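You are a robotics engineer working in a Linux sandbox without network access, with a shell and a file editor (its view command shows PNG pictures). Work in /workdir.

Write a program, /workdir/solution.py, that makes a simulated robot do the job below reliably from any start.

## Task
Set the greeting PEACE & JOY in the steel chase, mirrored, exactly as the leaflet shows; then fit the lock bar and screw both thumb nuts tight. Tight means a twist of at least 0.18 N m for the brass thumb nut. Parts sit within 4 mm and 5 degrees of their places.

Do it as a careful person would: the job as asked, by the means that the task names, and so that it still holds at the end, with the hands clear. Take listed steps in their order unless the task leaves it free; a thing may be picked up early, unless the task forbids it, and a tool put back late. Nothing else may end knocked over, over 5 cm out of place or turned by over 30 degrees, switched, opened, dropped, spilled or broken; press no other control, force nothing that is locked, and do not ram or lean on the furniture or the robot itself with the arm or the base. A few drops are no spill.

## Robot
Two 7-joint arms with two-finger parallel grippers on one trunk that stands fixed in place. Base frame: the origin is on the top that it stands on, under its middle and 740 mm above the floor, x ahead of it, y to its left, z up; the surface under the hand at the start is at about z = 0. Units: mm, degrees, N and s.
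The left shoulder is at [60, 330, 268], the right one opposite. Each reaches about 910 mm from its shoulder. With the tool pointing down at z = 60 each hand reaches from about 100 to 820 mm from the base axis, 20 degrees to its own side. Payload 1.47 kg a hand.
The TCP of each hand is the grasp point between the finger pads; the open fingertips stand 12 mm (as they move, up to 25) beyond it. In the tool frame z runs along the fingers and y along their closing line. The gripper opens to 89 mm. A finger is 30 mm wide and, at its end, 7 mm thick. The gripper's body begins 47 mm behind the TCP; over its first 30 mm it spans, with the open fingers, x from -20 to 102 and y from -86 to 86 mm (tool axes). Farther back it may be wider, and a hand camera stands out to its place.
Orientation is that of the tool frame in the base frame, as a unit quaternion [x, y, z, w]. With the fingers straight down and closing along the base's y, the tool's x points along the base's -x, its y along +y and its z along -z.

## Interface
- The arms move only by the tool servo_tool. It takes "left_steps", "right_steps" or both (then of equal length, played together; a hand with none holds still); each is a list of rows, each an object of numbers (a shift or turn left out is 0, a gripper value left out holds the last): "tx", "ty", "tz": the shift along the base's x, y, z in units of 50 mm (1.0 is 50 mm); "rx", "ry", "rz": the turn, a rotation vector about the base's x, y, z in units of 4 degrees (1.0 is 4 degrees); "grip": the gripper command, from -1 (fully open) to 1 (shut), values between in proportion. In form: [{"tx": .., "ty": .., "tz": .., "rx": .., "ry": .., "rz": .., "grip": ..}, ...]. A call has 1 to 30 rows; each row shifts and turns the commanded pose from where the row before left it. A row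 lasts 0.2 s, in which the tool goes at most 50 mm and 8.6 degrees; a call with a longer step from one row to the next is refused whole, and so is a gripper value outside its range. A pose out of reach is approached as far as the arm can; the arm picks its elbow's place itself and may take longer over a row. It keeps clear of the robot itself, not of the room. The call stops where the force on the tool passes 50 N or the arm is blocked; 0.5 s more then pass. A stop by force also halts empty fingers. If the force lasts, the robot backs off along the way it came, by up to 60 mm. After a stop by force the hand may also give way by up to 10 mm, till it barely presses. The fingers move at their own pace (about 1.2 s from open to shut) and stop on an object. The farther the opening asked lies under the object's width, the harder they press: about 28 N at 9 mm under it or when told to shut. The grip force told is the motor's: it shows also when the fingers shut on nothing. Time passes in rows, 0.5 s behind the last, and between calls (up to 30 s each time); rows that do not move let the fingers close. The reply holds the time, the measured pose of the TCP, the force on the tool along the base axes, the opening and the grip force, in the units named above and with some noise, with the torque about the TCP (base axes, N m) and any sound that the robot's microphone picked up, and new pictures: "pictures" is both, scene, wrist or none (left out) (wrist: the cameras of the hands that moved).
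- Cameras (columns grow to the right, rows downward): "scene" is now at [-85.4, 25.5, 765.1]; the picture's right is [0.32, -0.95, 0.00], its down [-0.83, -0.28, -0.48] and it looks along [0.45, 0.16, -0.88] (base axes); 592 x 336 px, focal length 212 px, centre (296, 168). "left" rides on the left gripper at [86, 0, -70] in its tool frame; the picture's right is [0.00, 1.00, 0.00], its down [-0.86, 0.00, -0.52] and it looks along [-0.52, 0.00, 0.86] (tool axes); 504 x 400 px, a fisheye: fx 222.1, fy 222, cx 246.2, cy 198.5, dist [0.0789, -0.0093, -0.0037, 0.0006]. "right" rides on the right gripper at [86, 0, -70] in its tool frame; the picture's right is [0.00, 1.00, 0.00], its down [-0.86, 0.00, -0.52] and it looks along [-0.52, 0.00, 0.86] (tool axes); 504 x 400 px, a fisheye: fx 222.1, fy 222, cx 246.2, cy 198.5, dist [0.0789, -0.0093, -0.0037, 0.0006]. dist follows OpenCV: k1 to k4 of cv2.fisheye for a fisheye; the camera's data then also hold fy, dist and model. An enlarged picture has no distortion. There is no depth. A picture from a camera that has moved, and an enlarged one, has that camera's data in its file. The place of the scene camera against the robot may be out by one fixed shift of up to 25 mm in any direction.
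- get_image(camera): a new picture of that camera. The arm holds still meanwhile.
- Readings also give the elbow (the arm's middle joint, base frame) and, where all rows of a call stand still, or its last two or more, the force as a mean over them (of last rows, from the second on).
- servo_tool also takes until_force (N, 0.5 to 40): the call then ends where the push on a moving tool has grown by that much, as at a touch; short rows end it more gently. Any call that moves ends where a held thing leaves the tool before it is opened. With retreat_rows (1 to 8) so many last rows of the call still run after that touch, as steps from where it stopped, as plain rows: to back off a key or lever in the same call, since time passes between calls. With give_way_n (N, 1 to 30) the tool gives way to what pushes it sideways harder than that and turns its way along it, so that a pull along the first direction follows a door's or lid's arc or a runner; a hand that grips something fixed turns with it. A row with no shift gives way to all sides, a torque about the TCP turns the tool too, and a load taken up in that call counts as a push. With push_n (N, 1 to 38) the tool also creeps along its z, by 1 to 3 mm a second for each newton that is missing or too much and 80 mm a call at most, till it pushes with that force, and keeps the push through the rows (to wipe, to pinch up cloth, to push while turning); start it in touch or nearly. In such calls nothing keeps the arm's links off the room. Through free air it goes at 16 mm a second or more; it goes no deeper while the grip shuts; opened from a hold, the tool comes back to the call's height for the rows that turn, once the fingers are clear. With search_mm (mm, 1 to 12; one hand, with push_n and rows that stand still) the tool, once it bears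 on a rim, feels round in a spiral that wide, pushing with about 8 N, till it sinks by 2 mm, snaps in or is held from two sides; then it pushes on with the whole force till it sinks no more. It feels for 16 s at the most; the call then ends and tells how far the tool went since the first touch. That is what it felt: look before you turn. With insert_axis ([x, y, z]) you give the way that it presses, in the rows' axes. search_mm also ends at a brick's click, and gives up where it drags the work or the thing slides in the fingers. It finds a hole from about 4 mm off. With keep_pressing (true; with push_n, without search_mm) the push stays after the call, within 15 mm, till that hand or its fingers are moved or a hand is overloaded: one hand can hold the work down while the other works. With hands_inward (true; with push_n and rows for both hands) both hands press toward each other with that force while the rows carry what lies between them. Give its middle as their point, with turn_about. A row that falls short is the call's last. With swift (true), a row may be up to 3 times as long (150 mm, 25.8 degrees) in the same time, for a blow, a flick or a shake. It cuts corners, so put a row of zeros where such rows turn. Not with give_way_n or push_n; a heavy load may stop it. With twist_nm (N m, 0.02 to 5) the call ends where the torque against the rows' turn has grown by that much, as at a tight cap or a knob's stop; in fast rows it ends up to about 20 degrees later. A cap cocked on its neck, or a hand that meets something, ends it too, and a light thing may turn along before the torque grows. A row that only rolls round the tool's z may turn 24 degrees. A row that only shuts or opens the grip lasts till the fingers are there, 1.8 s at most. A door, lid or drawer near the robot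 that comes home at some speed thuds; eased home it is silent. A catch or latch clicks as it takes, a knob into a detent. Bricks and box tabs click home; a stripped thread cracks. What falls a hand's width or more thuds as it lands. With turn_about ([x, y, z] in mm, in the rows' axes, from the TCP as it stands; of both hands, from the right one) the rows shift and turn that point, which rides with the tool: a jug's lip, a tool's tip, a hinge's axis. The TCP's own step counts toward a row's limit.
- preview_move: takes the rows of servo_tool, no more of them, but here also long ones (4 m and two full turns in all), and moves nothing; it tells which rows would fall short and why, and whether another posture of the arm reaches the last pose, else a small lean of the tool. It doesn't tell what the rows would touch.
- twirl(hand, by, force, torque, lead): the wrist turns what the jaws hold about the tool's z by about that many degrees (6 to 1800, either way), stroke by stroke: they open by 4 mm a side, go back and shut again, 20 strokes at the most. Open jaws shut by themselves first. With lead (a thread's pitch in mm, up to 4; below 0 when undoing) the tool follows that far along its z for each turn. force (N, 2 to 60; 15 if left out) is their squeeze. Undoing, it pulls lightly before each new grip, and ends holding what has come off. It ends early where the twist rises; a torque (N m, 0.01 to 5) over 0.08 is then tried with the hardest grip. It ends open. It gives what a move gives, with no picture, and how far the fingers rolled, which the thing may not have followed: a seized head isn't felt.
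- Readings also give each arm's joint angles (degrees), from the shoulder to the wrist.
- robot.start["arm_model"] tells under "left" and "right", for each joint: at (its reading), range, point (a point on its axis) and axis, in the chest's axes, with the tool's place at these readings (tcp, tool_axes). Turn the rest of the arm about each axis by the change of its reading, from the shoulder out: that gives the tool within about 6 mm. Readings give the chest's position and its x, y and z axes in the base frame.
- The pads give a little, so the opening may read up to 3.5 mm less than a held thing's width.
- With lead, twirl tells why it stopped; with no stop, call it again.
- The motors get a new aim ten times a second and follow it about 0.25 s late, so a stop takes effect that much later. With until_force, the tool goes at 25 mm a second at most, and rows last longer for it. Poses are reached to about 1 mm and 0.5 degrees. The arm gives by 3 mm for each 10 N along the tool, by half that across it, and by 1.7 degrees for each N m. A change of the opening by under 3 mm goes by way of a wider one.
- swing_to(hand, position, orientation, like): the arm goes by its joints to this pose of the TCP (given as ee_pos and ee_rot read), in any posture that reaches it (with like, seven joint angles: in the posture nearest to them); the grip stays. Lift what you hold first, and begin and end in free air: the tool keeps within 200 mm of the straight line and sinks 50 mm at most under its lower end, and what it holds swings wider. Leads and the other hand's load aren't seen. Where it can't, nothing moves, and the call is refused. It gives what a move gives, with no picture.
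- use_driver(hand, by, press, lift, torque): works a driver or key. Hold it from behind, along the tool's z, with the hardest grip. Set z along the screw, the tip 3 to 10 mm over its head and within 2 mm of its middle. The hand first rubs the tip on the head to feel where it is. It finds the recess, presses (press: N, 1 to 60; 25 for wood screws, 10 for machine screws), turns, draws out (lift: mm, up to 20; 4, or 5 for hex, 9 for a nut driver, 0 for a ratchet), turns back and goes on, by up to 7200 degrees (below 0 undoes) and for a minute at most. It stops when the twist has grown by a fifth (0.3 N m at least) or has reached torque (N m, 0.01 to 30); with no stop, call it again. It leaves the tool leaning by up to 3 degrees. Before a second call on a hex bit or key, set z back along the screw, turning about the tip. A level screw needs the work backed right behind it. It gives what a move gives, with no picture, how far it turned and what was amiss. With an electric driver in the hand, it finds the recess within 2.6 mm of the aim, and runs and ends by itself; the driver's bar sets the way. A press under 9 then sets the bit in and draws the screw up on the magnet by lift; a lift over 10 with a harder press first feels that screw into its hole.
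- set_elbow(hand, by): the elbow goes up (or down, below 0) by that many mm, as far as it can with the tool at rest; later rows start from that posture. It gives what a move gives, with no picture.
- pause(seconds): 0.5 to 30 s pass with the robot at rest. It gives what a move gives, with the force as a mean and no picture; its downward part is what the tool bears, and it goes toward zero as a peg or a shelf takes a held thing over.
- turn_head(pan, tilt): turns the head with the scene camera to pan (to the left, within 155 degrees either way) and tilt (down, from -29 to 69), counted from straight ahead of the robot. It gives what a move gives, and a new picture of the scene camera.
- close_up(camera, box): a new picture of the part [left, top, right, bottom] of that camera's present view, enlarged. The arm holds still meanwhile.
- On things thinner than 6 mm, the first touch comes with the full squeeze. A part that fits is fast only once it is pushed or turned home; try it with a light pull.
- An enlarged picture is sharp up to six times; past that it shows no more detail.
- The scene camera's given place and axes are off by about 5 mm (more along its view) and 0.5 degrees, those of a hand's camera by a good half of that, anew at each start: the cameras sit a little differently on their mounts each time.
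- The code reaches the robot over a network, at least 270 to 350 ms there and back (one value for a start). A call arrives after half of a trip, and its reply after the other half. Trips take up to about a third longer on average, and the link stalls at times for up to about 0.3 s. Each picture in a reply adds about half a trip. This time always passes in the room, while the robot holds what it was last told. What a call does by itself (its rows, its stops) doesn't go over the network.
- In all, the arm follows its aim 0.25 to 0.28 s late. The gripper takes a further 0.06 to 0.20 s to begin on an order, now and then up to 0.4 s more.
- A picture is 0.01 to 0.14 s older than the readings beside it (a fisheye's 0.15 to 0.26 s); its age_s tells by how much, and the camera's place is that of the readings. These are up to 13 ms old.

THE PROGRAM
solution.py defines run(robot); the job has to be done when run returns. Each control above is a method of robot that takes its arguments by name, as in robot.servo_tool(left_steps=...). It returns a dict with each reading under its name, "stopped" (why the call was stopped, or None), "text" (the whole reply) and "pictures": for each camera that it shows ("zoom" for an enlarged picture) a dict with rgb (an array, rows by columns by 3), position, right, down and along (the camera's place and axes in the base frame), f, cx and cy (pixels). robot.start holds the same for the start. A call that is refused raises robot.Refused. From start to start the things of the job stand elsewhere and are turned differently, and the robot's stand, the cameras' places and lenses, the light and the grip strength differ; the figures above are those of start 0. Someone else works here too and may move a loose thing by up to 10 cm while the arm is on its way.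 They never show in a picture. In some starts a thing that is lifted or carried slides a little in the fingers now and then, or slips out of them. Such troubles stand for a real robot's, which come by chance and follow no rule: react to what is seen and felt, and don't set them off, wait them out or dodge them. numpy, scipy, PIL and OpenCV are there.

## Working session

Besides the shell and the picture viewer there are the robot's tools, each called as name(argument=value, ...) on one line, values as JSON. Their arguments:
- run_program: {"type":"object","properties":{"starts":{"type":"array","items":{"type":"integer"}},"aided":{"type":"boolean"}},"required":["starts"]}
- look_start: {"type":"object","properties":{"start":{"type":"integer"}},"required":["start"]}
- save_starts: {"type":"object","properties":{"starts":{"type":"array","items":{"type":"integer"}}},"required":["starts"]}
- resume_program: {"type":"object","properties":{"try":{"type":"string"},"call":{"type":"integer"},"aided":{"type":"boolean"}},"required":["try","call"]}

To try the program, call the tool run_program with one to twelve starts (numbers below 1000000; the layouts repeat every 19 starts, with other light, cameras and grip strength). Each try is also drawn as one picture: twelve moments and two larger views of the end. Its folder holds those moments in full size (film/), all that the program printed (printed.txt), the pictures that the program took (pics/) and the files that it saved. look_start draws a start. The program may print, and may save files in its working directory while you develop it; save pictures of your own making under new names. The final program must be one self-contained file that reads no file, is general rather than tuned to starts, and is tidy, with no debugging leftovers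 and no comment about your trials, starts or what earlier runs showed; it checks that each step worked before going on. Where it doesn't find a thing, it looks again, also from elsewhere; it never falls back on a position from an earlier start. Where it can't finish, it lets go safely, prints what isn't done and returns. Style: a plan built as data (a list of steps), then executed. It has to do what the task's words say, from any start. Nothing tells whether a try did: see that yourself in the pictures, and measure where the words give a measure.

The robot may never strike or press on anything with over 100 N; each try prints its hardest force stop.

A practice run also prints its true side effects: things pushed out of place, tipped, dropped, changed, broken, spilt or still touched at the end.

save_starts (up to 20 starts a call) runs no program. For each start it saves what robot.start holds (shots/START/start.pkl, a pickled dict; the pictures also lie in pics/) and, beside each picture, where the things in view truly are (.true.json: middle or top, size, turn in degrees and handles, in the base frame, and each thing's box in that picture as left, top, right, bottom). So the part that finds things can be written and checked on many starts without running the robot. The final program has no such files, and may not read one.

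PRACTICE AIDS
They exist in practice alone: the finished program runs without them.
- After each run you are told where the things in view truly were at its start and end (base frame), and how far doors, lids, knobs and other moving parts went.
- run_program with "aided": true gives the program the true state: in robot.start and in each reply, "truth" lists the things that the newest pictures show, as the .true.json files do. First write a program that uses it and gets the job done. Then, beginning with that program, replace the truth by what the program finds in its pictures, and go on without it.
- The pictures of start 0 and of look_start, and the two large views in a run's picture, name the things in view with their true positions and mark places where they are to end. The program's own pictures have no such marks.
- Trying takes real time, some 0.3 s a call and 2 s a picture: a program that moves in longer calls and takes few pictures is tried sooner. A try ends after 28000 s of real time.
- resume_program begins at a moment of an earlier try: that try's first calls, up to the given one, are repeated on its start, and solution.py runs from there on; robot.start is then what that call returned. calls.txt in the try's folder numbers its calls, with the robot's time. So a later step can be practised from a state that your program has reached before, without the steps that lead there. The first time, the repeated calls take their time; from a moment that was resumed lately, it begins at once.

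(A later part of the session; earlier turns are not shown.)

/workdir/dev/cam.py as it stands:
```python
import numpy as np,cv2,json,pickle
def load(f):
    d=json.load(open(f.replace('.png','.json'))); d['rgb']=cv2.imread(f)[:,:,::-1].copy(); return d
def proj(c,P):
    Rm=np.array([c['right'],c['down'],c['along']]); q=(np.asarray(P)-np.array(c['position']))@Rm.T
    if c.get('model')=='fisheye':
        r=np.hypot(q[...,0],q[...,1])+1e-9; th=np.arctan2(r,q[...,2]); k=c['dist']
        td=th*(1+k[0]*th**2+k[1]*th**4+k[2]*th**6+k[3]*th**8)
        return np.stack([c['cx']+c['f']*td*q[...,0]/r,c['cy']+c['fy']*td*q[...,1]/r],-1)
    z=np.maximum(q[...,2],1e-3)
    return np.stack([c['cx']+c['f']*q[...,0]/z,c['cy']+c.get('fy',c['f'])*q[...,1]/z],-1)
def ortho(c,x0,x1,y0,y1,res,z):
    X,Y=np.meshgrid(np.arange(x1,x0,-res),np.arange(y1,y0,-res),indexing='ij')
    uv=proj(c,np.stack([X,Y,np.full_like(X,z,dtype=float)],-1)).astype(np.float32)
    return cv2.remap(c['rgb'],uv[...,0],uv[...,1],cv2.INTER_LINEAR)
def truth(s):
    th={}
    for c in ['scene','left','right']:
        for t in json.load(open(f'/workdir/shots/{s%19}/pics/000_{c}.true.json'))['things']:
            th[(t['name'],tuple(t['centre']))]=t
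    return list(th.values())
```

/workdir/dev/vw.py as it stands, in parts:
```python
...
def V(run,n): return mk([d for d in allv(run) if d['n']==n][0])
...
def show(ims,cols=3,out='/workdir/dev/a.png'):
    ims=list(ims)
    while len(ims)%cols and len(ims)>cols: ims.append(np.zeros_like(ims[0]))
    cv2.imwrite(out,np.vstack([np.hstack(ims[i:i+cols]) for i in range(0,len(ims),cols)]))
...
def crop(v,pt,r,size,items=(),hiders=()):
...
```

run_program(starts=[60,61,62,63,64,65,66,67], aided=true)

```text
start 60: the program ran to its end; ended at 2457 s after 1570 calls; force stops 0; side effects: none; picture: runs/025_start60/film.png
truly, at the start (base frame, mm): steel type chase middle [277.0, 220.0, 16.0], turned -106.0 degrees; red star type middle [98.0, 83.0, 12.0], turned -104.0 degrees; letter e type middle [198.0, 396.0, 12.0], turned -96.0 degrees; letter c type middle [453.0, -5.0, 12.0], turned -91.0 degrees; letter a type middle [307.0, 508.0, 12.0], turned -80.0 degrees; letter e type middle [182.0, -23.0, 12.0], turned -120.0 degrees; letter p type middle [336.0, 411.0, 12.0], turned -67.0 degrees; red star type middle [402.0, 522.0, 12.0], turned -63.0 degrees; grey spacer middle [398.0, 409.0, 10.0], turned -105.0 degrees; green tree type middle [340.0, -44.0, 12.0], turned -85.0 degrees; letter y type middle [211.0, 456.0, 12.0], turned -97.0 degrees; letter o type middle [170.0, 38.0, 12.0], turned -123.0 degrees; letter j type middle [235.0, 502.0, 12.0], turned -106.0 degrees; ampersand type middle [278.0, 28.0, 12.0], turned -103.0 degrees; grey spacer middle [361.0, 36.0, 10.0], turned -92.0 degrees; alloy lock bar middle [430.0, 297.0, 6.0], turned -13.0 degrees
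truly, at the end (base frame, mm): steel type chase middle [277.0, 220.0, 16.0], turned -106.0 degrees; red star type middle [285.0, 145.0, 20.0], turned -106.0 degrees; letter e type middle [299.0, 195.0, 20.0], turned -106.0 degrees; letter c type middle [315.0, 250.0, 20.0], turned -106.0 degrees; letter a type middle [307.0, 221.0, 20.0], turned -106.0 degrees; letter e type middle [322.0, 274.0, 20.0], turned -106.0 degrees; letter p type middle [293.0, 172.0, 20.0], turned -106.0 degrees; red star type middle [329.0, 299.0, 20.0], turned -106.0 degrees; grey spacer middle [275.0, 317.0, 18.0], turned -106.0 degrees; green tree type middle [268.0, 293.0, 20.0], turned -106.0 degrees; letter y type middle [261.0, 266.0, 20.0], turned -106.0 degrees; letter o type middle [252.0, 238.0, 20.0], turned -106.0 degrees; letter j type middle [245.0, 214.0, 20.0], turned -106.0 degrees; ampersand type middle [239.0, 188.0, 20.0], turned -106.0 degrees; grey spacer middle [230.0, 158.0, 18.0], turned -107.0 degrees; alloy lock bar middle [248.0, 123.0, 14.0], turned -107.0 degrees
capped

start 61: the program ran to its end; ended at 1767 s after 1067 calls; force stops 0; side effects: none; picture: runs/025_start61/film.png
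truly, at the start (base frame, mm): steel type chase middle [252.0, 167.0, 16.0], turned -84.0 degrees; red star type middle [183.0, -87.0, 12.0], turned -84.0 degrees; letter e type middle [76.0, 219.0, 12.0], turned -112.0 degrees; letter c type middle [426.0, 17.0, 12.0], turned -97.0 degrees; letter a type middle [354.0, 401.0, 12.0], turned -90.0 degrees; letter e type middle [241.0, -82.0, 12.0], turned -89.0 degrees; letter p type middle [284.0, 341.0, 12.0], turned -101.0 degrees; red star type middle [425.0, 404.0, 12.0], turned -59.0 degrees; grey spacer middle [359.0, 334.0, 10.0], turned -84.0 degrees; green tree type middle [360.0, -78.0, 12.0], turned -61.0 degrees; letter y type middle [177.0, 393.0, 12.0], turned -84.0 degrees; letter o type middle [82.0, 88.0, 12.0], turned -73.0 degrees; letter j type middle [272.0, 455.0, 12.0], turned -51.0 degrees; ampersand type middle [283.0, -21.0, 12.0], turned -65.0 degrees; grey spacer middle [364.0, -3.0, 10.0], turned -110.0 degrees; alloy lock bar middle [422.0, 284.0, 6.0], turned 2.0 degrees
truly, at the end (base frame, mm): steel type chase middle [252.0, 167.0, 16.0], turned -84.0 degrees; red star type middle [287.0, 101.0, 20.0], turned -84.0 degrees; letter e type middle [282.0, 151.0, 20.0], turned -84.0 degrees; letter c type middle [276.0, 209.0, 20.0], turned -84.0 degrees; letter a type middle [279.0, 179.0, 20.0], turned -84.0 degrees; letter e type middle [273.0, 233.0, 20.0], turned -84.0 degrees; letter p type middle [284.0, 128.0, 20.0], turned -84.0 degrees; red star type middle [270.0, 260.0, 20.0], turned -84.0 degrees; grey spacer middle [231.0, 92.0, 18.0], turned -84.0 degrees; green tree type middle [217.0, 230.0, 20.0], turned -84.0 degrees; letter y type middle [219.0, 203.0, 20.0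], turned -84.0 degrees; letter o type middle [222.0, 174.0, 20.0], turned -84.0 degrees; letter j type middle [225.0, 149.0, 20.0], turned -84.0 degrees; ampersand type middle [228.0, 122.0, 20.0], turned -84.0 degrees; grey spacer middle [213.0, 256.0, 18.0], turned -84.0 degrees; alloy lock bar middle [263.0, 66.0, 14.0], turned -83.0 degrees
#1067 Done: the greeting is set and locked.

start 62: the program ran to its end; ended at 1675 s after 1071 calls; force stops 0; side effects: none; picture: runs/025_start62/film.png
truly, at the start (base frame, mm): steel type chase middle [304.0, 307.0, 16.0], turned -85.0 degrees; red star type middle [195.0, 67.0, 12.0], turned -135.0 degrees; letter e type middle [161.0, 376.0, 12.0], turned -118.0 degrees; letter c type middle [407.0, 117.0, 12.0], turned -96.0 degrees; letter a type middle [347.0, 547.0, 12.0], turned -79.0 degrees; letter e type middle [262.0, 22.0, 12.0], turned -66.0 degrees; letter p type middle [278.0, 499.0, 12.0], turned -115.0 degrees; red star type middle [310.0, 646.0, 12.0], turned -69.0 degrees; grey spacer middle [343.0, 483.0, 10.0], turned -104.0 degrees; green tree type middle [385.0, 62.0, 12.0], turned -68.0 degrees; letter y type middle [104.0, 454.0, 12.0], turned -121.0 degrees; letter o type middle [82.0, 197.0, 12.0], turned -101.0 degrees; letter j type middle [268.0, 583.0, 12.0], turned -62.0 degrees; ampersand type middle [284.0, 127.0, 12.0], turned -83.0 degrees; grey spacer middle [351.0, 119.0, 10.0], turned -78.0 degrees; alloy lock bar middle [416.0, 448.0, 6.0], turned -7.0 degrees
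truly, at the end (base frame, mm): steel type chase middle [303.0, 307.0, 16.0], turned -85.0 degrees; red star type middle [338.0, 240.0, 20.0], turned -85.0 degrees; letter e type middle [333.0, 291.0, 20.0], turned -85.0 degrees; letter c type middle [328.0, 348.0, 20.0], turned -85.0 degrees; letter a type middle [331.0, 318.0, 20.0], turned -85.0 degrees; letter e type middle [326.0, 373.0, 20.0], turned -85.0 degrees; letter p type middle [336.0, 267.0, 20.0], turned -85.0 degrees; red star type middle [323.0, 399.0, 20.0], turned -85.0 degrees; grey spacer middle [281.0, 232.0, 18.0], turned -85.0 degrees; green tree type middle [269.0, 371.0, 20.0], turned -85.0 degrees; letter y type middle [271.0, 343.0, 20.0], turned -85.0 degrees; letter o type middle [274.0, 314.0, 20.0], turned -85.0 degrees; letter j type middle [277.0, 289.0, 20.0], turned -85.0 degrees; ampersand type middle [279.0, 262.0, 20.0], turned -85.0 degrees; grey spacer middle [267.0, 396.0, 18.0], turned -85.0 degrees; alloy lock bar middle [313.0, 205.0, 14.0], turned -85.0 degrees
#1071 Done: the greeting is set and locked.

start 63: the program ran to its end; ended at 2173 s after 1411 calls; force stops 0; side effects: none; picture: runs/025_start63/film.png
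truly, at the start (base frame, mm): steel type chase middle [294.0, 261.0, 16.0], turned -92.0 degrees; red star type middle [227.0, -9.0, 12.0], turned -77.0 degrees; letter e type middle [222.0, 473.0, 12.0], turned -104.0 degrees; letter c type middle [448.0, 89.0, 12.0], turned -103.0 degrees; letter a type middle [330.0, 565.0, 12.0], turned -51.0 degrees; letter e type middle [168.0, -2.0, 12.0], turned -114.0 degrees; letter p type middle [292.0, 439.0, 12.0], turned -120.0 degrees; red star type middle [353.0, 492.0, 12.0], turned -124.0 degrees; grey spacer middle [418.0, 446.0, 10.0], turned -61.0 degrees; green tree type middle [388.0, -22.0, 12.0], turned -71.0 degrees; letter y type middle [134.0, 400.0, 12.0], turned -132.0 degrees; letter o type middle [115.0, 138.0, 12.0], turned -67.0 degrees; letter j type middle [212.0, 526.0, 12.0], turned -91.0 degrees; ampersand type middle [271.0, 96.0, 12.0], turned -92.0 degrees; grey spacer middle [361.0, 81.0, 10.0], turned -87.0 degrees; alloy lock bar middle [398.0, 336.0, 6.0], turned 3.0 degrees
truly, at the end (base frame, mm): steel type chase middle [294.0, 261.0, 16.0], turned -92.0 degrees; red star type middle [325.0, 350.0, 20.0], turned -92.0 degrees; letter e type middle [322.0, 242.0, 20.0], turned -92.0 degrees; letter c type middle [324.0, 299.0, 20.0], turned -92.0 degrees; letter a type middle [323.0, 269.0, 20.0], turned -92.0 degrees; letter e type middle [324.0, 324.0, 20.0], turned -92.0 degrees; letter p type middle [321.0, 218.0, 20.0], turned -92.0 degrees; red star type middle [320.0, 190.0, 20.0], turned -91.0 degrees; grey spacer middle [269.0, 354.0, 18.0], turned -92.0 degrees; green tree type middle [267.0, 329.0, 20.0], turned -92.0 degrees; letter y type middle [267.0, 301.0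, 20.0], turned -92.0 degrees; letter o type middle [266.0, 271.0, 20.0], turned -92.0 degrees; letter j type middle [265.0, 247.0, 20.0], turned -92.0 degrees; ampersand type middle [265.0, 220.0, 20.0], turned -92.0 degrees; grey spacer middle [263.0, 190.0, 18.0], turned -92.0 degrees; alloy lock bar middle [292.0, 159.0, 14.0], turned -92.0 degrees
#1411 Not done: stand up what has fallen; put the lower thumb nut on its stud; screw the lower thumb nut tight; check the locked forme

start 64: the program ran to its end; ended at 1519 s after 860 calls; force stops 0; side effects: none; picture: runs/025_start64/film.png
truly, at the start (base frame, mm): steel type chase middle [288.0, 285.0, 16.0], turned -89.0 degrees; red star type middle [186.0, 67.0, 12.0], turned -105.0 degrees; letter e type middle [200.0, 453.0, 12.0], turned -103.0 degrees; letter c type middle [422.0, 87.0, 12.0], turned -64.0 degrees; letter a type middle [329.0, 561.0, 12.0], turned -76.0 degrees; letter e type middle [343.0, 23.0, 12.0], turned -79.0 degrees; letter p type middle [287.0, 461.0, 12.0], turned -83.0 degrees; red star type middle [417.0, 553.0, 12.0], turned -77.0 degrees; grey spacer middle [386.0, 448.0, 10.0], turned -108.0 degrees; green tree type middle [404.0, 11.0, 12.0], turned -74.0 degrees; letter y type middle [193.0, 542.0, 12.0], turned -59.0 degrees; letter o type middle [142.0, 174.0, 12.0], turned -77.0 degrees; letter j type middle [253.0, 550.0, 12.0], turned -67.0 degrees; ampersand type middle [278.0, 89.0, 12.0], turned -104.0 degrees; grey spacer middle [347.0, 77.0, 10.0], turned -89.0 degrees; alloy lock bar middle [416.0, 297.0, 6.0], turned -4.0 degrees
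truly, at the end (base frame, mm): steel type chase middle [288.0, 285.0, 16.0], turned -90.0 degrees; red star type middle [317.0, 215.0, 20.0], turned -90.0 degrees; letter e type middle [316.0, 266.0, 20.0], turned -90.0 degrees; letter c type middle [316.0, 324.0, 20.0], turned -90.0 degrees; letter a type middle [316.0, 294.0, 20.0], turned -90.0 degrees; letter e type middle [315.0, 349.0, 20.0], turned -90.0 degrees; letter p type middle [317.0, 243.0, 20.0], turned -90.0 degrees; red star type middle [316.0, 375.0, 20.0], turned -90.0 degrees; grey spacer middle [260.0, 213.0, 18.0], turned -89.0 degrees; green tree type middle [259.0, 351.0, 20.0], turned -90.0 degrees; letter y type middle [259.0, 324.0, 20.0], turned -90.0 degrees; letter o type middle [259.0, 294.0, 20.0], turned -90.0 degrees; letter j type middle [259.0, 269.0, 20.0], turned -90.0 degrees; ampersand type middle [259.0, 243.0, 20.0], turned -90.0 degrees; grey spacer middle [259.0, 377.0, 18.0], turned -90.0 degrees; alloy lock bar middle [289.0, 184.0, 14.0], turned -90.0 degrees
#860 Done: the greeting is set and locked.

start 65: the program ran to its end; ended at 1611 s after 943 calls; force stops 0; side effects: none; picture: runs/025_start65/film.png
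truly, at the start (base frame, mm): steel type chase middle [266.0, 273.0, 16.0], turned -92.0 degrees; red star type middle [194.0, -15.0, 12.0], turned -110.0 degrees; letter e type middle [225.0, 479.0, 12.0], turned -59.0 degrees; letter c type middle [410.0, 79.0, 12.0], turned -104.0 degrees; letter a type middle [352.0, 520.0, 12.0], turned -47.0 degrees; letter e type middle [294.0, -24.0, 12.0], turned -126.0 degrees; letter p type middle [288.0, 462.0, 12.0], turned -75.0 degrees; red star type middle [437.0, 533.0, 12.0], turned -86.0 degrees; grey spacer middle [375.0, 457.0, 10.0], turned -64.0 degrees; green tree type middle [444.0, 7.0, 12.0], turned -105.0 degrees; letter y type middle [124.0, 493.0, 12.0], turned -86.0 degrees; letter o type middle [148.0, 92.0, 12.0], turned -119.0 degrees; letter j type middle [204.0, 536.0, 12.0], turned -98.0 degrees; ampersand type middle [277.0, 97.0, 12.0], turned -97.0 degrees; grey spacer middle [337.0, 89.0, 10.0], turned -93.0 degrees; alloy lock bar middle [410.0, 353.0, 6.0], turned -14.0 degrees
truly, at the end (base frame, mm): steel type chase middle [265.0, 273.0, 16.0], turned -92.0 degrees; red star type middle [297.0, 362.0, 20.0], turned -92.0 degrees; letter e type middle [293.0, 253.0, 20.0], turned -92.0 degrees; letter c type middle [295.0, 311.0, 20.0], turned -92.0 degrees; letter a type middle [294.0, 281.0, 20.0], turned -92.0 degrees; letter e type middle [296.0, 336.0, 20.0], turned -92.0 degrees; letter p type middle [291.0, 230.0, 20.0], turned -92.0 degrees; red star type middle [291.0, 202.0, 20.0], turned -92.0 degrees; grey spacer middle [234.0, 202.0, 18.0], turned -92.0 degrees; green tree type middle [240.0, 341.0, 20.0], turned -92.0 degrees; letter y type middle [239.0, 314.0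, 20.0], turned -92.0 degrees; letter o type middle [237.0, 284.0, 20.0], turned -92.0 degrees; letter j type middle [236.0, 259.0, 20.0], turned -92.0 degrees; ampersand type middle [235.0, 232.0, 20.0], turned -92.0 degrees; grey spacer middle [241.0, 367.0, 18.0], turned -92.0 degrees; alloy lock bar middle [261.0, 172.0, 14.0], turned -92.0 degrees
#943 Done: the greeting is set and locked.

start 66: the program ran to its end; ended at 1510 s after 888 calls; force stops 0; side effects: none; picture: runs/025_start66/film.png
truly, at the start (base frame, mm): steel type chase middle [230.0, 274.0, 16.0], turned -67.0 degrees; red star type middle [168.0, 7.0, 12.0], turned -124.0 degrees; letter e type middle [183.0, 462.0, 12.0], turned -120.0 degrees; letter c type middle [441.0, 76.0, 12.0], turned -100.0 degrees; letter a type middle [283.0, 567.0, 12.0], turned -85.0 degrees; letter e type middle [296.0, -6.0, 12.0], turned -62.0 degrees; letter p type middle [282.0, 450.0, 12.0], turned -96.0 degrees; red star type middle [463.0, 543.0, 12.0], turned -62.0 degrees; grey spacer middle [361.0, 459.0, 10.0], turned -72.0 degrees; green tree type middle [425.0, -2.0, 12.0], turned -55.0 degrees; letter y type middle [103.0, 490.0, 12.0], turned -132.0 degrees; letter o type middle [144.0, 91.0, 12.0], turned -85.0 degrees; letter j type middle [379.0, 539.0, 12.0], turned -85.0 degrees; ampersand type middle [279.0, 70.0, 12.0], turned -84.0 degrees; grey spacer middle [353.0, 95.0, 10.0], turned -80.0 degrees; alloy lock bar middle [384.0, 348.0, 6.0], turned 4.0 degrees
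truly, at the end (base frame, mm): steel type chase middle [230.0, 273.0, 16.0], turned -67.0 degrees; red star type middle [221.0, 367.0, 20.0], turned -67.0 degrees; letter e type middle [263.0, 267.0, 20.0], turned -67.0 degrees; letter c type middle [241.0, 320.0, 20.0], turned -67.0 degrees; letter a type middle [252.0, 293.0, 20.0], turned -67.0 degrees; letter e type middle [231.0, 343.0, 20.0], turned -67.0 degrees; letter p type middle [272.0, 245.0, 20.0], turned -67.0 degrees; red star type middle [283.0, 220.0, 20.0], turned -67.0 degrees; grey spacer middle [231.0, 196.0, 18.0], turned 113.0 degrees; green tree type middle [178.0, 324.0, 20.0], turned -67.0 degrees; letter y type middle [189.0, 299.0, 20.0], turned -67.0 degrees; letter o type middle [200.0, 271.0, 20.0], turned -67.0 degrees; letter j type middle [210.0, 249.0, 20.0], turned -67.0 degrees; ampersand type middle [220.0, 224.0, 20.0], turned -68.0 degrees; grey spacer middle [168.0, 348.0, 18.0], turned -67.0 degrees; alloy lock bar middle [269.0, 180.0, 14.0], turned -67.0 degrees
#888 Done: the greeting is set and locked.

start 67: the program ran to its end; ended at 1122 s after 858 calls; force stops 0; side effects: none; picture: runs/025_start67/film.png
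truly, at the start (base frame, mm): steel type chase middle [229.0, 274.0, 16.0], turned -64.0 degrees; red star type middle [205.0, 16.0, 12.0], turned -90.0 degrees; letter e type middle [242.0, 464.0, 12.0], turned -69.0 degrees; letter c type middle [454.0, 94.0, 12.0], turned -83.0 degrees; letter a type middle [260.0, 565.0, 12.0], turned -82.0 degrees; letter e type middle [309.0, 70.0, 12.0], turned -82.0 degrees; letter p type middle [336.0, 461.0, 12.0], turned -105.0 degrees; red star type middle [328.0, 565.0, 12.0], turned -55.0 degrees; grey spacer middle [413.0, 438.0, 10.0], turned -83.0 degrees; green tree type middle [340.0, -15.0, 12.0], turned -78.0 degrees; letter y type middle [143.0, 486.0, 12.0], turned -104.0 degrees; letter o type middle [232.0, 82.0, 12.0], turned -118.0 degrees; letter j type middle [289.0, 514.0, 12.0], turned -88.0 degrees; ampersand type middle [381.0, 216.0, 12.0], turned -100.0 degrees; grey spacer middle [366.0, 86.0, 10.0], turned -83.0 degrees; alloy lock bar middle [377.0, 338.0, 6.0], turned 4.0 degrees
truly, at the end (base frame, mm): steel type chase middle [229.0, 274.0, 16.0], turned -64.0 degrees; red star type middle [216.0, 368.0, 20.0], turned -64.0 degrees; letter e type middle [263.0, 270.0, 20.0], turned -64.0 degrees; letter c type middle [238.0, 322.0, 20.0], turned -64.0 degrees; letter a type middle [251.0, 295.0, 20.0], turned -64.0 degrees; letter e type middle [228.0, 344.0, 20.0], turned -64.0 degrees; letter p type middle [273.0, 248.0, 20.0], turned -64.0 degrees; red star type middle [285.0, 224.0, 20.0], turned -64.0 degrees; grey spacer middle [416.0, 369.0, 10.0], turned -47.0 degrees; green tree type middle [174.0, 322.0, 20.0], turned -64.0 degrees; letter y type middle [186.0, 297.0,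 20.0], turned -64.0 degrees; letter o type middle [216.0, 238.0, 20.0], turned -64.0 degrees; letter j type middle [227.0, 215.0, 20.0], turned -64.0 degrees; ampersand type middle [381.0, 216.0, 12.0], turned -100.0 degrees; grey spacer middle [164.0, 345.0, 18.0], turned -64.0 degrees; alloy lock bar middle [376.0, 338.0, 6.0], turned 4.0 degrees
#858 Not done: stand up what has fallen; set J as block 5 of line 2; set & as block 6 of line 2; set spacer as block 7 of line 2; check both line
```

```bash
cd /workdir/runs; for s in 60 61 62 63 64 65 66 67; do echo "--- $s: $(grep -c INJECTED 025_start$s/out.txt) drops: $(grep INJECTED 025_start$s/out.txt | awk '{print $3}' | tr '\n' ' ')"; done; for s in 60 63 67; do echo "--- $s"; grep -nE "PRINT|INJECTED|FALLEN" 025_start$s/out.txt | cut -c1-210 | tail -24; done
```

```text
--- 60: 3 drops: bar nut nut 
--- 61: 2 drops: spacer bar 
--- 62: 5 drops: E star spacer bar nut 
--- 63: 2 drops: nut nut 
--- 64: 2 drops: & nut 
--- 65: 4 drops: O bar nut nut 
--- 66: 2 drops: spacer nut 
--- 67: 4 drops: P spacer tree Y 
--- 60
841:   FALLEN [791, 796, 802] nut [333.7  10.4  15. ] False
915:   FALLEN [907, 912, 917] nut [332.   4.  12.] ('(321.9 14.0 11.0|-127.4 0.0 -90.2)', 'lean 90', 'in chase', '(184.4 102.5 11.0|-20.8 0.0 -90.2)')
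1018:INJECTED DROP nut
1019:PRINT put the lower thumb nut on its stud: the nut slipped out of the fingers
1036:   FALLEN [1051, 1056, 1061] nut [258.3  39.9  15. ] ('(274.7 43.4 11.8|-73.4 45.6 89.7)', 'lean 90', 'in chase', '(171.2 46.5 11.8|32.8 45.6 89.7)')
1053:PRINT stand up what has fallen: the nut slipped out of the fingers
1070:   FALLEN [1092, 1097, 1102] nut [225.4  23.5  15. ] False
1081:   FALLEN [1106, 1111, 1116] nut [260.4  40.5  15. ] False
1121:PRINT put the lower thumb nut on its stud: the nut is not squarely between the fingers
1137:   FALLEN [1189, 1194, 1199] nut [228.6  24.6  15. ] False
1149:   FALLEN [1203, 1208, 1214] nut [229.4  24.5  15. ] False
1161:   FALLEN [1218, 1223, 1229] nut [228.4  23.5  15. ] False
1203:PRINT put the lower thumb nut on its stud: the nut is not squarely between the fingers
1219:   FALLEN [1304, 1309, 1314] nut [228.4  25.3  15. ] False
1230:   FALLEN [1318, 1323, 1328] nut [229.7  25.2  15. ] False
1241:   FALLEN [1332, 1337, 1342] nut [228.7  24.2  15. ] False
1284:PRINT put the lower thumb nut on its stud: the nut is not squarely between the fingers
1300:   FALLEN [1418, 1423, 1428] nut [228.2  26.1  15. ] False
1311:   FALLEN [1432, 1437, 1442] nut [229.4  26.3  15. ] False
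1322:   FALLEN [1446, 1451, 1456] nut [228.4  25.3  15. ] False
1361:PRINT put the lower thumb nut on its stud: the nut is not squarely between the fingers
1377:   FALLEN [1528, 1533, 1538] nut [227.8  25.2  15. ] False
1388:   FALLEN [1542, 1547, 1552] nut [229.2  25.9  15. ] False
1400:   FALLEN [1556, 1561, 1567] nut [228.2  24.9  15. ] False
--- 63
379:PRINT set J as block 5 of line 2: the J slipped out of the fingers
397:   FALLEN [440, 445, 452] J [232.4 518.6  15. ] ('(241.7 518.0 19.6|88.0 4.5 -179.5)', 'lean 175', 'in chase', '(-255.9 -60.3 19.6|179.8 4.5 -179.5)')
402:PRINT stand up what has fallen: the J is not where it should be
426:PRINT stand up what has fallen: the J is not where it should be
439:   FALLEN [497, 502, 507] J [233.8 518.   15. ] ('(241.1 507.4 9.6|99.6 -86.3 168.5)', 'lean 94', 'in chase', '(-245.3 -60.6 9.6|-168.6 -86.3 168.5)')
619:PRINT put the lock bar on the studs: the bar is not where it should be
686:INJECTED DROP nut
687:PRINT put the upper thumb nut on its stud: the nut slipped out of the fingers
706:   FALLEN [779, 784, 789] nut [409.  224.5  15. ] ('(411.5 225.1 23.1|-115.0 0.9 178.3)', 'lean 178', 'in chase', '(32.7 118.3 23.1|-23.5 0.9 178.3)')
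730:PRINT stand up what has fallen: the nut is not where it should be
788:   FALLEN [872, 877, 883] nut [453.6 280.5  15. ] False
802:   FALLEN [887, 892, 898] nut [452.1 281.8  15. ] False
816:   FALLEN [902, 907, 913] nut [454.1 280.8  15. ] False
907:INJECTED DROP nut
908:PRINT put the lower thumb nut on its stud: the nut slipped out of the fingers
925:   FALLEN [1044, 1049, 1054] nut [371.7 189.9  15. ] ('(373.9 192.4 23.2|-12.7 3.0 -178.2)', 'lean 177', 'in chase', '(66.7 81.7 23.2|78.7 3.0 -178.2)')
973:PRINT stand up what has fallen: the nut is not squarely between the fingers
991:   FALLEN [1125, 1130, 1135] nut [407.8 177.9  15. ] ('(408.6 177.8 23.5|19.1 1.2 -177.7)', 'lean 177', 'in chase', '(80.4 116.8 23.5|110.6 1.2 -177.7)')
1004:PRINT stand up what has fallen: the nut is not squarely between the fingers
1029:PRINT stand up what has fallen: the nut is not squarely between the fingers
1088:PRINT stand up what has fallen: the nut is not squarely between the fingers
1104:   FALLEN [1267, 1272, 1277] nut [408.9 177.6  15. ] False
1156:PRINT stand up what has fallen: the nut is not squarely between the fingers
1208:PRINT Not done: stand up what has fallen; put the lower thumb nut on its stud; screw the lower thumb nut tight; check the locked forme
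--- 67
260:INJECTED DROP P
261:PRINT set P as block 6 of line 1: the P slipped out of the fingers
361:INJECTED DROP spacer
362:PRINT set spacer as block 1 of line 2: the spacer slipped out of the fingers
381:   FALLEN [346, 351, 356] spacer [415.2 368.8  15. ] ('(415.5 368.5 -0.9|132.9 -1.5 0.3)', 'lean 2', 'in chase', '(-3.4 208.2 -0.9|-162.9 -1.5 0.3)')
419:INJECTED DROP tree
420:PRINT set tree as block 2 of line 2: the tree slipped out of the fingers
478:INJECTED DROP Y
479:PRINT set Y as block 3 of line 2: the Y slipped out of the fingers
505:PRINT set Y as block 3 of line 2: the Y slipped out of the fingers
620:PRINT set J as block 5 of line 2: the J does not sit in its place
637:PRINT stand up what has fallen: neither hand can get at it
654:PRINT stand up what has fallen: neither hand can get at it
672:PRINT stand up what has fallen: neither hand can get at it
688:PRINT stand up what has fallen: neither hand can get at it
706:PRINT stand up what has fallen: neither hand can get at it
722:PRINT stand up what has fallen: neither hand can get at it
740:PRINT stand up what has fallen: neither hand can get at it
756:PRINT stand up what has fallen: neither hand can get at it
774:PRINT stand up what has fallen: neither hand can get at it
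795:PRINT Not done: stand up what has fallen; set J as block 5 of line 2; set & as block 6 of line 2; set spacer as block 7 of line 2; check both lines; put the lock bar on the studs; press the lock bar down; p
```

```bash
cd /workdir/dev; cat vw.py | cut -c1-220; cat mock.py | cut -c1-200
```

```text
import sol,pickle,glob
from sol import *
np.set_printoptions(suppress=True,linewidth=200,precision=2)
_C={}
def allv(run):
    if run not in _C: _C[run]=pickle.load(open(glob.glob(f'/workdir/runs/{run}')[0]+'/views.pkl','rb'))
    return _C[run]
def mk(d):
    v=View(dict(rgb=cv2.imdecode(d['jpg'],1),f=d['f'],cx=d['c'][0],cy=d['c'][1]),d['tool'],d['opening'],d['mount']); v.d=d; v.n=d['n']; return v
def V(run,n): return mk([d for d in allv(run) if d['n']==n][0])
def P(T,tool=False):
    e=Rotation.from_matrix((T@DOWN if tool else T)[:3,:3]).as_euler('ZYX',degrees=True); return '(%.1f %.1f %.1f|%.1f %.1f %.1f)'%(*T[:3,3],*e)
def draw(v,items=(),size=600,hiders=(),crop=False):
    z=size/504; c0=np.array([252.,252.])
    ms=[(Match(v,SHAPES[k],q,1.2,[*v.fingers,*hiders]),q) for k,q in items]
    if crop and ms:
        px=v.project(Part(*items[0]).corners()); c0=(px.min(0)+px.max(0))/2; z=size/(np.ptp(px,axis=0).max()*1.5)
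    im=cv2.warpAffine(v.rgb[...,::-1],np.array([[z,0,size/2-z*c0[0]],[0,z,size/2-z*c0[1]]]),(size,size),flags=cv2.INTER_CUBIC).clip(0,255).astype(np.uint8)
    for m,q in ms:
        if len(m.points):
            for u,hh in zip(v.project(transform(q,m.points)),m.hits(q)): cv2.circle(im,tuple(((u-c0)*z+size/2).round().astype(int).tolist()),1,(0,int(255*hh),int(255*(1-hh))),-1)
    return im
def show(ims,cols=3,out='/workdir/dev/a.png'):
    ims=list(ims)
    while len(ims)%cols and len(ims)>cols: ims.append(np.zeros_like(ims[0]))
    cv2.imwrite(out,np.vstack([np.hstack(ims[i:i+cols]) for i in range(0,len(ims),cols)]))
import warnings; warnings.simplefilter('ignore')
NAMES={'star':'red star','tree':'green tree','spacer':'grey spacer','&':'ampersand','bar':'alloy','nut':'brass'}
def tru(d,kind,pt):
    c=[t for t in d['truth'] if t['name'].startswith(NAMES.get(kind,'letter '+kind.lower()+' '))]
    c=[t for t in c if all(k!=kind or np.linalg.norm(Part(k,p).middle-t['centre'])>8 for k,p in d['fitted']+d['loose'])]
    return min(c,key=lambda t:np.linalg.norm(t['centre']-pt)) if c else None
def falls(pat):
    for r in sorted(glob.glob('/workdir/runs/'+pat)):
        run=r.split('/')[-1]
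        for d in allv(run):
            if 'fallen' in d:
                f=d['fallen']; yield run,d,f,[V(run,n) for n in f['ns']],[Box(*b) for b in f['boxes']],tru(d,f['kind'],f['point'])
def crop(v,pt,r,size,items=(),hiders=()):
    c0=v.project(np.array(pt,float)); z=size/(2*r*v.scale(np.array(pt,float)))
    im=cv2.warpAffine(v.rgb[...,::-1],np.array([[z,0,size/2-z*c0[0]],[0,z,size/2-z*c0[1]]]),(size,size),flags=cv2.INTER_CUBIC).clip(0,255).astype(np.uint8)
    for k,q in items:
        if q is None: continue
        m=Match(v,SHAPES[k],q,1.2,[*v.fingers,*hiders])
        if len(m.points):
            for u,hh in zip(v.project(transform(q,m.points)),m.hits(q)): cv2.circle(im,tuple(((u-c0)*z+size/2).round().astype(int).tolist()),1,(0,int(255*hh),int(255*(1-hh))),-1)
    return im
from vw import *
import cam, time
class R:
    class Refused(Exception): pass
    def __init__(s,n): s.start=pickle.load(open(f'/workdir/shots/{n}/start.pkl','rb'))
    def preview_move(s,**k): return dict(text='ok')
def bench_at(run,n=None):
    d=[d for d in allv(run) if n is None or d['n']<=n][-1]
    b=Bench(R(int(run.split('start')[1])%19)); b.chase=Part('chase',d['chase'])
    for h in b.hands:
        T=RESTS[h.side]; h.readings[h.side+'_ee_pos']=T[:3,3]; h.readings[h.side+'_ee_rot']=Rotation.from_matrix(T[:3,:3]).as_quat(); h.readings[h.side+'_gripper_width']=45
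    for k,p in d['fitted']+d['loose']: b.recognise(Part(k,p))
    return b
class Got(Exception): pass
def _pick(bench,hand,part,grip): raise Got(hand,part,grip)
sol.pick=_pick
```

```bash
cd /workdir/runs; sed -n 1038,1054p 025_start60/out.txt | cut -c1-200; echo; sed -n 1108,1122p 025_start60/out.txt | cut -c1-200; echo ---63; sed -n 992,1004p 025_start63/out.txt | cut -c1-200; echo ---67; sed -n 478,482p 025_start67/out.txt | cut -c1-200; grep -nE "^==|sees|fit_held" 025_start67/out.txt | awk -F: '$1>482 && $1<621' | cut -c1-170
```

```text
#1063 t1635 L move._servo2 [7] (375.8 292.7 188.6|-151.9 -0.1 -0.0)  w 48.5 F [-0.3, -0.7, -0.6] J3 6 EY 324  
#1064 t1637 L move._servo2 [6] (299.3 489.4 226.8|-145.0 0.0 0.4)  w 48.5 F [0.2, 0.7, 0.4] J3 -15 EY 303  
#1068 t1640 R move._servo2 [6] (323.3 -117.2 196.6|-119.0 -7.3 -0.2)  w 49.3 F [-0.4, 0.2, 0.4] J3 -1 EY -360  
#1069 t1643 R move._servo2 [6] (261.3 51.4 123.3|-72.8 -14.6 -0.2)  w 49.3 F [0.0, 0.4, 0.5] J3 12 EY -243  
#1070 t1644 R grip._servo2 [1] (261.3 51.4 123.4|-72.8 -14.6 -0.2)  w 33.3 F [0.0, 0.0, 0.5] J3 12 EY -243  
   v1071 sees ['nut'] (274.6 43.0 11.8|-74.3 45.6 89.7) d (0.2 0.2 0.2|-0.0 -0.6 0.6) a 0.76 in chase (171.6 46.5 11.8|31.9 45.6 89.7)
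#1072 t1647 R move._servo2 [3] (261.4 52.0 62.3|-74.0 -14.2 0.0)  w 33.3 F [0.0, 0.6, -0.3] J3 12 EY -217  
#1073 t1648 R move._servo2 [1] (259.5 51.3 56.9|-74.4 -14.2 -0.1)  w 33.3 F [-0.4, -1.4, -0.3] J3 12 EY -215  
#1074 t1649 R move._servo2 [1] (259.4 51.2 58.0|-73.8 -14.3 -0.3)  w 33.3 F [0.2, -0.6, -0.7] J3 12 EY -217  
#1075 t1651 R feel._servo2 [7, 3.0] (261.3 44.2 35.1|-73.9 -14.3 -0.3)  w 33.3 F [-0.1, 0.5, 0.6] J3 11 EY -207  
   v1076 sees ['nut'] (274.3 43.0 11.8|-75.2 45.6 89.7) d (-0.1 -0.1 0.4|-0.0 -0.7 0.7) a 0.77 in chase (171.7 46.2 11.8|31.0 45.6 89.7)
#1077 t1653 R grip._servo2 [1] (261.2 44.4 35.5|-73.9 -14.8 -0.2)  w 24.2 F [1.3, -0.1, 0.1] J3 11 EY -210  
#1078 t1656 R feel._servo2 [9, 10] (261.4 44.9 61.0|-73.9 -14.7 -0.2) load (171.1 46.2 37.3|31.0 45.8 89.8) w 24.2 F [-0.2, 0.0, -1.2] J3 12 EY -220  
#1079 t1657 R move._servo2 [2] (260.0 43.9 77.8|-73.9 -14.7 -0.2) load (172.4 45.1 54.1|31.0 45.8 89.8) w 24.2 F [0.5, -0.8, -0.6] J3 13 EY -228  
#1081 t1659 R move._servo2 [6] (266.3 28.7 75.4|-61.0 29.6 0.7) load (169.6 42.2 55.2|-77.1 89.9 -31.2) w 0.7 F [0.0, -0.7, -0.3] J3 15 EY -279  
PRINT stand up what has fallen: the nut slipped out of the fingers
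== have the hands empty and up cpu 158

== put the lower thumb nut on its stud cpu 201
#1165 t1795 L move._servo2 [5] (301.8 494.9 230.6|-144.8 0.1 -0.2)  w 48.5 F [0.8, 0.1, 0.3] J3 2 EY 254  
#1169 t1799 R move._servo2 [5] (305.9 -129.9 200.3|172.3 -0.5 -0.1)  w 48.8 F [-0.2, -0.3, 0.8] J3 18 EY -351  
#1170 t1801 R move._servo2 [5] (226.2 27.1 129.3|150.2 0.5 -0.0)  w 48.8 F [0.3, -0.1, 0.2] J3 45 EY -299  
#1171 t1802 R grip._servo2 [1] (226.5 26.7 129.3|150.3 0.4 -0.1)  w 35.0 F [-0.9, 0.3, 0.4] J3 45 EY -299  
   v1172 sees ['nut'] (228.0 24.2 0.0|0.0 0.0 0.0) d (-0.1 -0.3 0.0|0.0 0.0 0.0) a 0.58 
#1173 t1804 R move._servo2 [3] (230.2 24.4 65.8|149.7 0.2 0.3)  w 35.0 F [0.4, -0.4, -0.2] J3 46 EY -277  
#1174 t1805 R move._servo2 [1] (227.7 23.1 63.9|149.7 -0.2 0.1)  w 35.0 F [-0.4, 0.8, -0.9] J3 46 EY -276  
#1175 t1806 R move._servo2 [1] (227.4 24.0 63.9|150.3 -0.2 0.1)  w 35.0 F [0.2, 0.0, 0.1] J3 46 EY -278  
#1176 t1808 R feel._servo2 [7, 3.0] (228.4 24.4 40.0|149.7 0.1 -0.4)  w 35.0 F [-0.5, -0.6, 0.0] J3 43 EY -268  
   v1177 sees ['nut'] (228.4 23.5 0.0|0.0 0.0 0.0) d (0.4 -0.6 0.0|0.0 0.0 0.0) a 0.48 
#1178 t1811 R grip._servo2 [1] (228.4 24.3 39.9|149.7 0.1 -0.3)  w 13.8 F [1.2, -0.4, 0.0] J3 43 EY -268  
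#1179 t1812 R grip._servo2 [1] (228.4 24.3 39.9|149.7 0.1 -0.3)  w 35.2 F [0.3, 0.5, 0.5] J3 43 EY -268  
PRINT put the lower thumb nut on its stud: the nut is not squarely between the fingers
== have the hands empty and up cpu 201
---63
== stand up what has fallen cpu 189
#1139 t1789 L move._servo2 [5] (403.2 192.2 126.3|-105.1 -13.7 -0.6)  w 48.7 F [-0.6, -0.4, 0.0] J3 21 EY 309  
#1140 t1791 L move._servo2 [5] (400.6 203.9 118.7|-70.2 -27.8 -1.8)  w 48.7 F [0.2, 0.6, -0.5] J3 16 EY 313  
#1141 t1793 L grip._servo2 [1] (400.6 203.8 118.6|-70.3 -27.8 -1.7)  w 35.1 F [0.1, 0.1, 0.0] J3 16 EY 313  
   v1142 sees ['nut'] (408.7 177.9 23.5|19.1 1.2 -177.7) d (0.2 -0.1 -0.0|0.0 0.1 0.0) a 0.69 in chase (80.3 116.9 23.5|110.5 1.2 -177.7)
#1143 t1795 L move._servo2 [3] (401.6 203.4 55.8|-70.6 -27.8 -1.2)  w 35.1 F [0.2, 0.2, -0.6] J3 16 EY 315  
#1144 t1796 L move._servo2 [1] (400.9 202.1 51.9|-70.0 -27.7 -1.1)  w 35.1 F [-1.1, 0.2, -0.2] J3 17 EY 314  
#1145 t1797 L move._servo2 [1] (400.9 202.2 53.2|-70.5 -27.3 -1.3)  w 35.1 F [0.2, -0.8, 0.0] J3 17 EY 315  
#1146 t1799 L feel._servo2 [6, 3.0] (403.2 191.6 33.9|-70.4 -27.9 -1.6)  w 35.1 F [0.8, 0.1, 0.3] J3 18 EY 311  
   v1147 sees ['nut'] (408.5 177.7 23.5|19.1 1.2 -177.7) d (-0.2 0.2 -0.0|0.0 -0.1 -0.0) a 0.75 in chase (80.5 116.8 23.5|110.6 1.2 -177.7)
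#1148 t1801 L grip._servo2 [1] (404.1 191.6 36.2|-70.4 -28.0 -1.4)  w 14.9 F [-1.1, -0.6, 4.6] J3 18 EY 315  
#1149 t1803 L grip._servo2 [1] (404.0 191.8 36.1|-70.4 -28.0 -1.4)  w 35.3 F [-0.3, 0.7, 0.2] J3 18 EY 314  
PRINT stand up what has fallen: the nut is not squarely between the fingers
---67
INJECTED DROP Y
PRINT set Y as block 3 of line 2: the Y slipped out of the fingers
== have the hands empty and up cpu 41
#469 t602 L grip._servo2 [1] (150.1 496.1 73.6|-126.3 -14.8 -0.2)  w 44.8 F [0.0, 0.0, -0.9] J3 -24 EY 276  
#471 t604 L move._servo2 [3] (154.4 502.8 140.3|-126.3 -14.6 -0.2)  w 44.8 F [-0.4, 0.2, 0.0] J3 -20 EY 249  
483:== find the chase and all parts cpu 41
492:   v480 sees ['Y'] (145.1 491.0 0.0|-104.7 0.0 0.0) d (0.0 0.0 0.0|-0.0 0.0 0.0) a 0.92 
493:== set Y as block 3 of line 2 cpu 43
497:   v492 sees ['Y'] (145.2 491.1 0.0|-104.6 0.0 0.0) d (-0.2 0.1 0.0|0.1 0.0 0.0) a 0.98 
501:   v496 sees ['Y'] (145.2 491.2 0.0|-104.4 0.0 0.0) d (-0.1 -0.0 0.0|0.2 0.0 0.0) a 0.88 
506:== have the hands empty and up cpu 45
509:== find the chase and all parts cpu 45
517:   v511 sees ['Y'] (146.3 491.4 0.0|-111.0 0.0 0.0) d (0.0 0.0 0.0|-0.0 0.0 0.0) a 0.95 
518:== set Y as block 3 of line 2 cpu 47
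521:   v522 sees ['Y'] (146.2 491.8 0.0|-110.9 0.0 0.0) d (-0.3 -0.2 0.0|0.1 0.0 0.0) a 0.97 
525:   v526 sees ['Y'] (146.4 491.5 0.0|-110.9 0.0 0.0) d (0.2 0.3 0.0|0.1 0.0 0.0) a 0.88 
535:   v538 sees ['Y'] (170.9 520.0 0.0|129.0 0.0 0.0) d (-0.0 -0.1 0.0|0.0 0.0 0.0) a 0.97 
539:   v545 sees ['Y'] (171.0 519.8 0.0|129.1 0.0 0.0) d (-0.2 0.0 0.0|0.1 0.0 0.0) a 0.99 
543:   v549 sees ['Y'] (170.9 520.1 0.0|129.0 0.0 0.0) d (0.3 -0.2 0.0|-0.1 0.0 0.0) a 0.98 
554:   v561 fit_held ['Y'] (230.1 204.8 42.7|-65.1 0.1 -0.2) d (-0.1 1.0 0.3|-0.1 -0.3 -0.1) a 0.87 in chase (63.4 -29.4 42.7|-0.6 0.1 -0.2)
555:   v561 fit_held Y d (-0.1 1.0 0.3|-0.1 -0.3 -0.1) a 0.87
565:   v572 sees ['Y'] (186.3 297.5 8.0|-64.4 0.0 0.0) d (0.3 0.1 0.0|-0.0 0.0 0.0) a 0.88 in chase (-38.6 -28.8 8.0|-0.0 0.0 0.0)
566:== set O as block 4 of line 2 cpu 50
576:   v586 sees ['O'] (232.5 82.4 0.0|-118.2 0.0 0.0) d (-0.3 0.4 0.0|-0.1 0.0 0.0) a 0.98 
580:   v590 sees ['O'] (232.4 82.3 0.0|-118.0 0.0 0.0) d (0.1 -0.1 0.0|0.2 0.0 0.0) a 0.87 
584:   v595 fit_held ['O'] (225.1 219.3 43.9|-65.0 -0.2 -0.3) d (-0.5 -1.1 0.9|-0.3 -0.2 -0.0) a 0.87 in chase (48.7 -27.5 43.9|-0.6 -0.2 -0.3)
585:   v595 fit_held O d (-0.5 -1.1 0.9|-0.3 -0.2 -0.0) a 0.87
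591:   v602 sees ['O'] (222.4 223.8 8.0|-64.5 0.0 0.0) d (0.1 0.8 0.0|-0.2 0.0 0.0) a 0.92 in chase (42.1 -28.3 8.0|-0.2 0.0 0.0)
592:== set J as block 5 of line 2 cpu 50
597:   v611 sees ['J'] (289.2 513.8 0.0|-87.9 0.0 0.0) d (-0.1 -0.1 0.0|-0.3 0.0 0.0) a 0.95 
601:   v615 sees ['J'] (289.2 513.7 0.0|-88.0 0.0 0.0) d (0.1 -0.0 0.0|-0.1 0.0 0.0) a 0.95 
607:   v622 fit_held ['J'] (233.3 197.9 43.1|-64.1 -0.9 0.4) d (-0.4 0.2 0.6|0.5 -0.6 0.2) a 0.92 in chase (70.1 -29.7 43.1|0.3 -0.9 0.4)
608:   v622 fit_held J d (-0.4 0.2 0.6|0.5 -0.6 0.2) a 0.92
619:   v634 sees ['J'] (226.7 215.0 8.0|-64.4 0.0 0.0) d (-0.3 -0.0 0.0|0.0 0.0 0.0) a 1.00 in chase (52.9 -28.2 8.0|0.0 0.0 0.0)
```

```bash
cd /workdir/dev; cat > t.py <<'EOF'
from vw import *
ims=[crop(V('025_start60',n),(228,25,12),45,330) for n in (1189,1194,1199)]
ims+=[crop(V('025_start63',n),(408,178,12),45,330) for n in (1125,1130,1135)]
show(ims)
EOF
python3 t.py
```

```text
(no output)
```

View /workdir/dev/a.png

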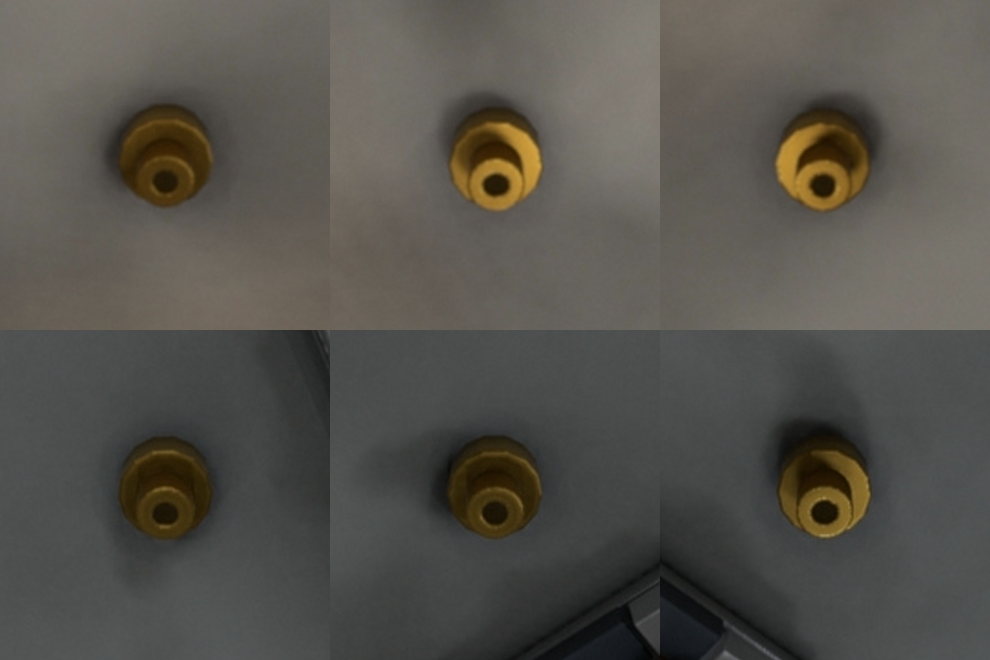

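```bash
cd /workdir/runs; sed -n 586,591p 025_start67/out.txt | cut -c1-230; sed -n 609,619p 025_start67/out.txt | cut -c1-330; grep -E "preview" 025_start67/out.txt | awk -F'[# ]' '$2>574 && $2<612' | cut -c1-260 | head -8
```

```text
#596 t767 R move._servo2 [3] (224.4 219.0 57.5|-63.9 0.1 0.2) load (46.1 -28.7 23.8|0.3 -0.0 -0.0) w 35.8 F [-1.0, -1.5, 0.4] J3 18 EY -152  
#597 t770 R feel._servo2 [12, 3.0] (224.0 219.1 43.6|-64.4 0.1 0.2) load (45.8 -29.0 9.9|-0.3 -0.0 -0.0) w 35.8 F [0.2, 0.6, -0.3] J3 18 EY -143  
#598 t772 R feel._servo2 [3, 5] (222.2 222.5 43.9|-64.4 0.1 0.2) load (42.0 -29.1 10.2|-0.3 -0.0 -0.0) w 35.8 F [1.0, -0.8, 0.5] J3 18 EY -141  
#599 t773 R grip._servo2 [1] (222.9 223.4 43.6|-64.4 0.1 0.2)  w 44.9 F [-0.3, 0.3, -0.3] J3 18 EY -141  
#601 t775 R move._servo2 [3] (221.8 222.4 109.4|-64.4 0.1 0.2)  w 44.9 F [0.5, 0.9, -0.2] J3 20 EY -166  
   v602 sees ['O'] (222.4 223.8 8.0|-64.5 0.0 0.0) d (0.1 0.8 0.0|-0.2 0.0 0.0) a 0.92 in chase (42.1 -28.3 8.0|-0.2 0.0 0.0)
#623 t803 L move._servo2 [3] (236.1 195.2 59.1|-64.7 22.9 -0.3) load (70.5 -28.5 20.0|-0.1 0.1 -0.1) w 35.8 F [-0.4, -0.3, -0.7] J3 36 EY 305  
#624 t804 L move._servo2 [1] (236.7 196.2 59.6|-64.6 22.7 -0.3) load (69.9 -27.5 20.5|0.0 -0.0 -0.1) w 35.8 F [-0.1, 0.6, 0.2] J3 36 EY 306  
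#625 t805 L move._servo2 [1] (236.9 194.5 60.7|-64.7 22.8 -0.2) load (71.5 -28.0 21.6|-0.1 0.0 0.0) w 35.8 F [0.2, -1.0, 0.0] J3 36 EY 306  
#626 t806 L move._servo2 [1] (235.1 194.6 60.5|-64.6 22.7 -0.3) load (70.7 -29.7 21.4|0.0 -0.0 -0.1) w 35.8 F [-0.5, 0.0, 0.3] J3 36 EY 304  
#627 t810 L feel._servo2 [11, 3.0] (235.8 196.3 47.8|-64.6 22.4 -0.1) load (69.7 -28.2 8.7|-0.1 -0.3 0.1) w 35.8 F [-0.3, -0.7, 1.0] J3 36 EY 303 STOP stopped in row 11 (left hand): touch 
#628 t812 L feel._servo2 [28, 5] (232.5 203.3 47.7|-64.6 22.5 -0.2) load (61.9 -28.2 8.6|-0.1 -0.2 0.0) w 35.8 F [-2.6, 0.2, 0.9] J3 36 EY 305 STOP stopped in row 6 (left hand): touch 
#629 t814 L feel._servo2 [24, 6] (228.7 211.4 47.7|-64.5 22.2 -0.4) load (53.1 -28.2 8.6|0.1 -0.5 -0.1) w 35.8 F [-1.9, 0.1, -0.2] J3 35 EY 305 STOP stopped in row 7 (left hand): touch 
#630 t815 L feel._servo2 [19, 7] (228.7 211.3 47.7|-64.5 22.3 -0.3) load (53.2 -28.2 8.6|0.1 -0.5 -0.1) w 35.8 F [-0.6, 0.2, -0.3] J3 35 EY 305 STOP stopped in row 3 (left hand): touch 
#631 t816 L grip._servo2 [1] (229.4 211.9 47.6|-64.4 22.5 0.3)  w 44.8 F [0.0, 0.6, -0.3] J3 35 EY 305  
#633 t818 L move._servo2 [3] (234.2 201.7 110.4|-64.4 22.3 0.3)  w 44.8 F [0.1, 0.4, 0.0] J3 32 EY 321  
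   v634 sees ['J'] (226.7 215.0 8.0|-64.4 0.0 0.0) d (-0.3 -0.0 0.0|0.0 0.0 0.0) a 1.00 in chase (52.9 -28.2 8.0|0.0 0.0 0.0)
```

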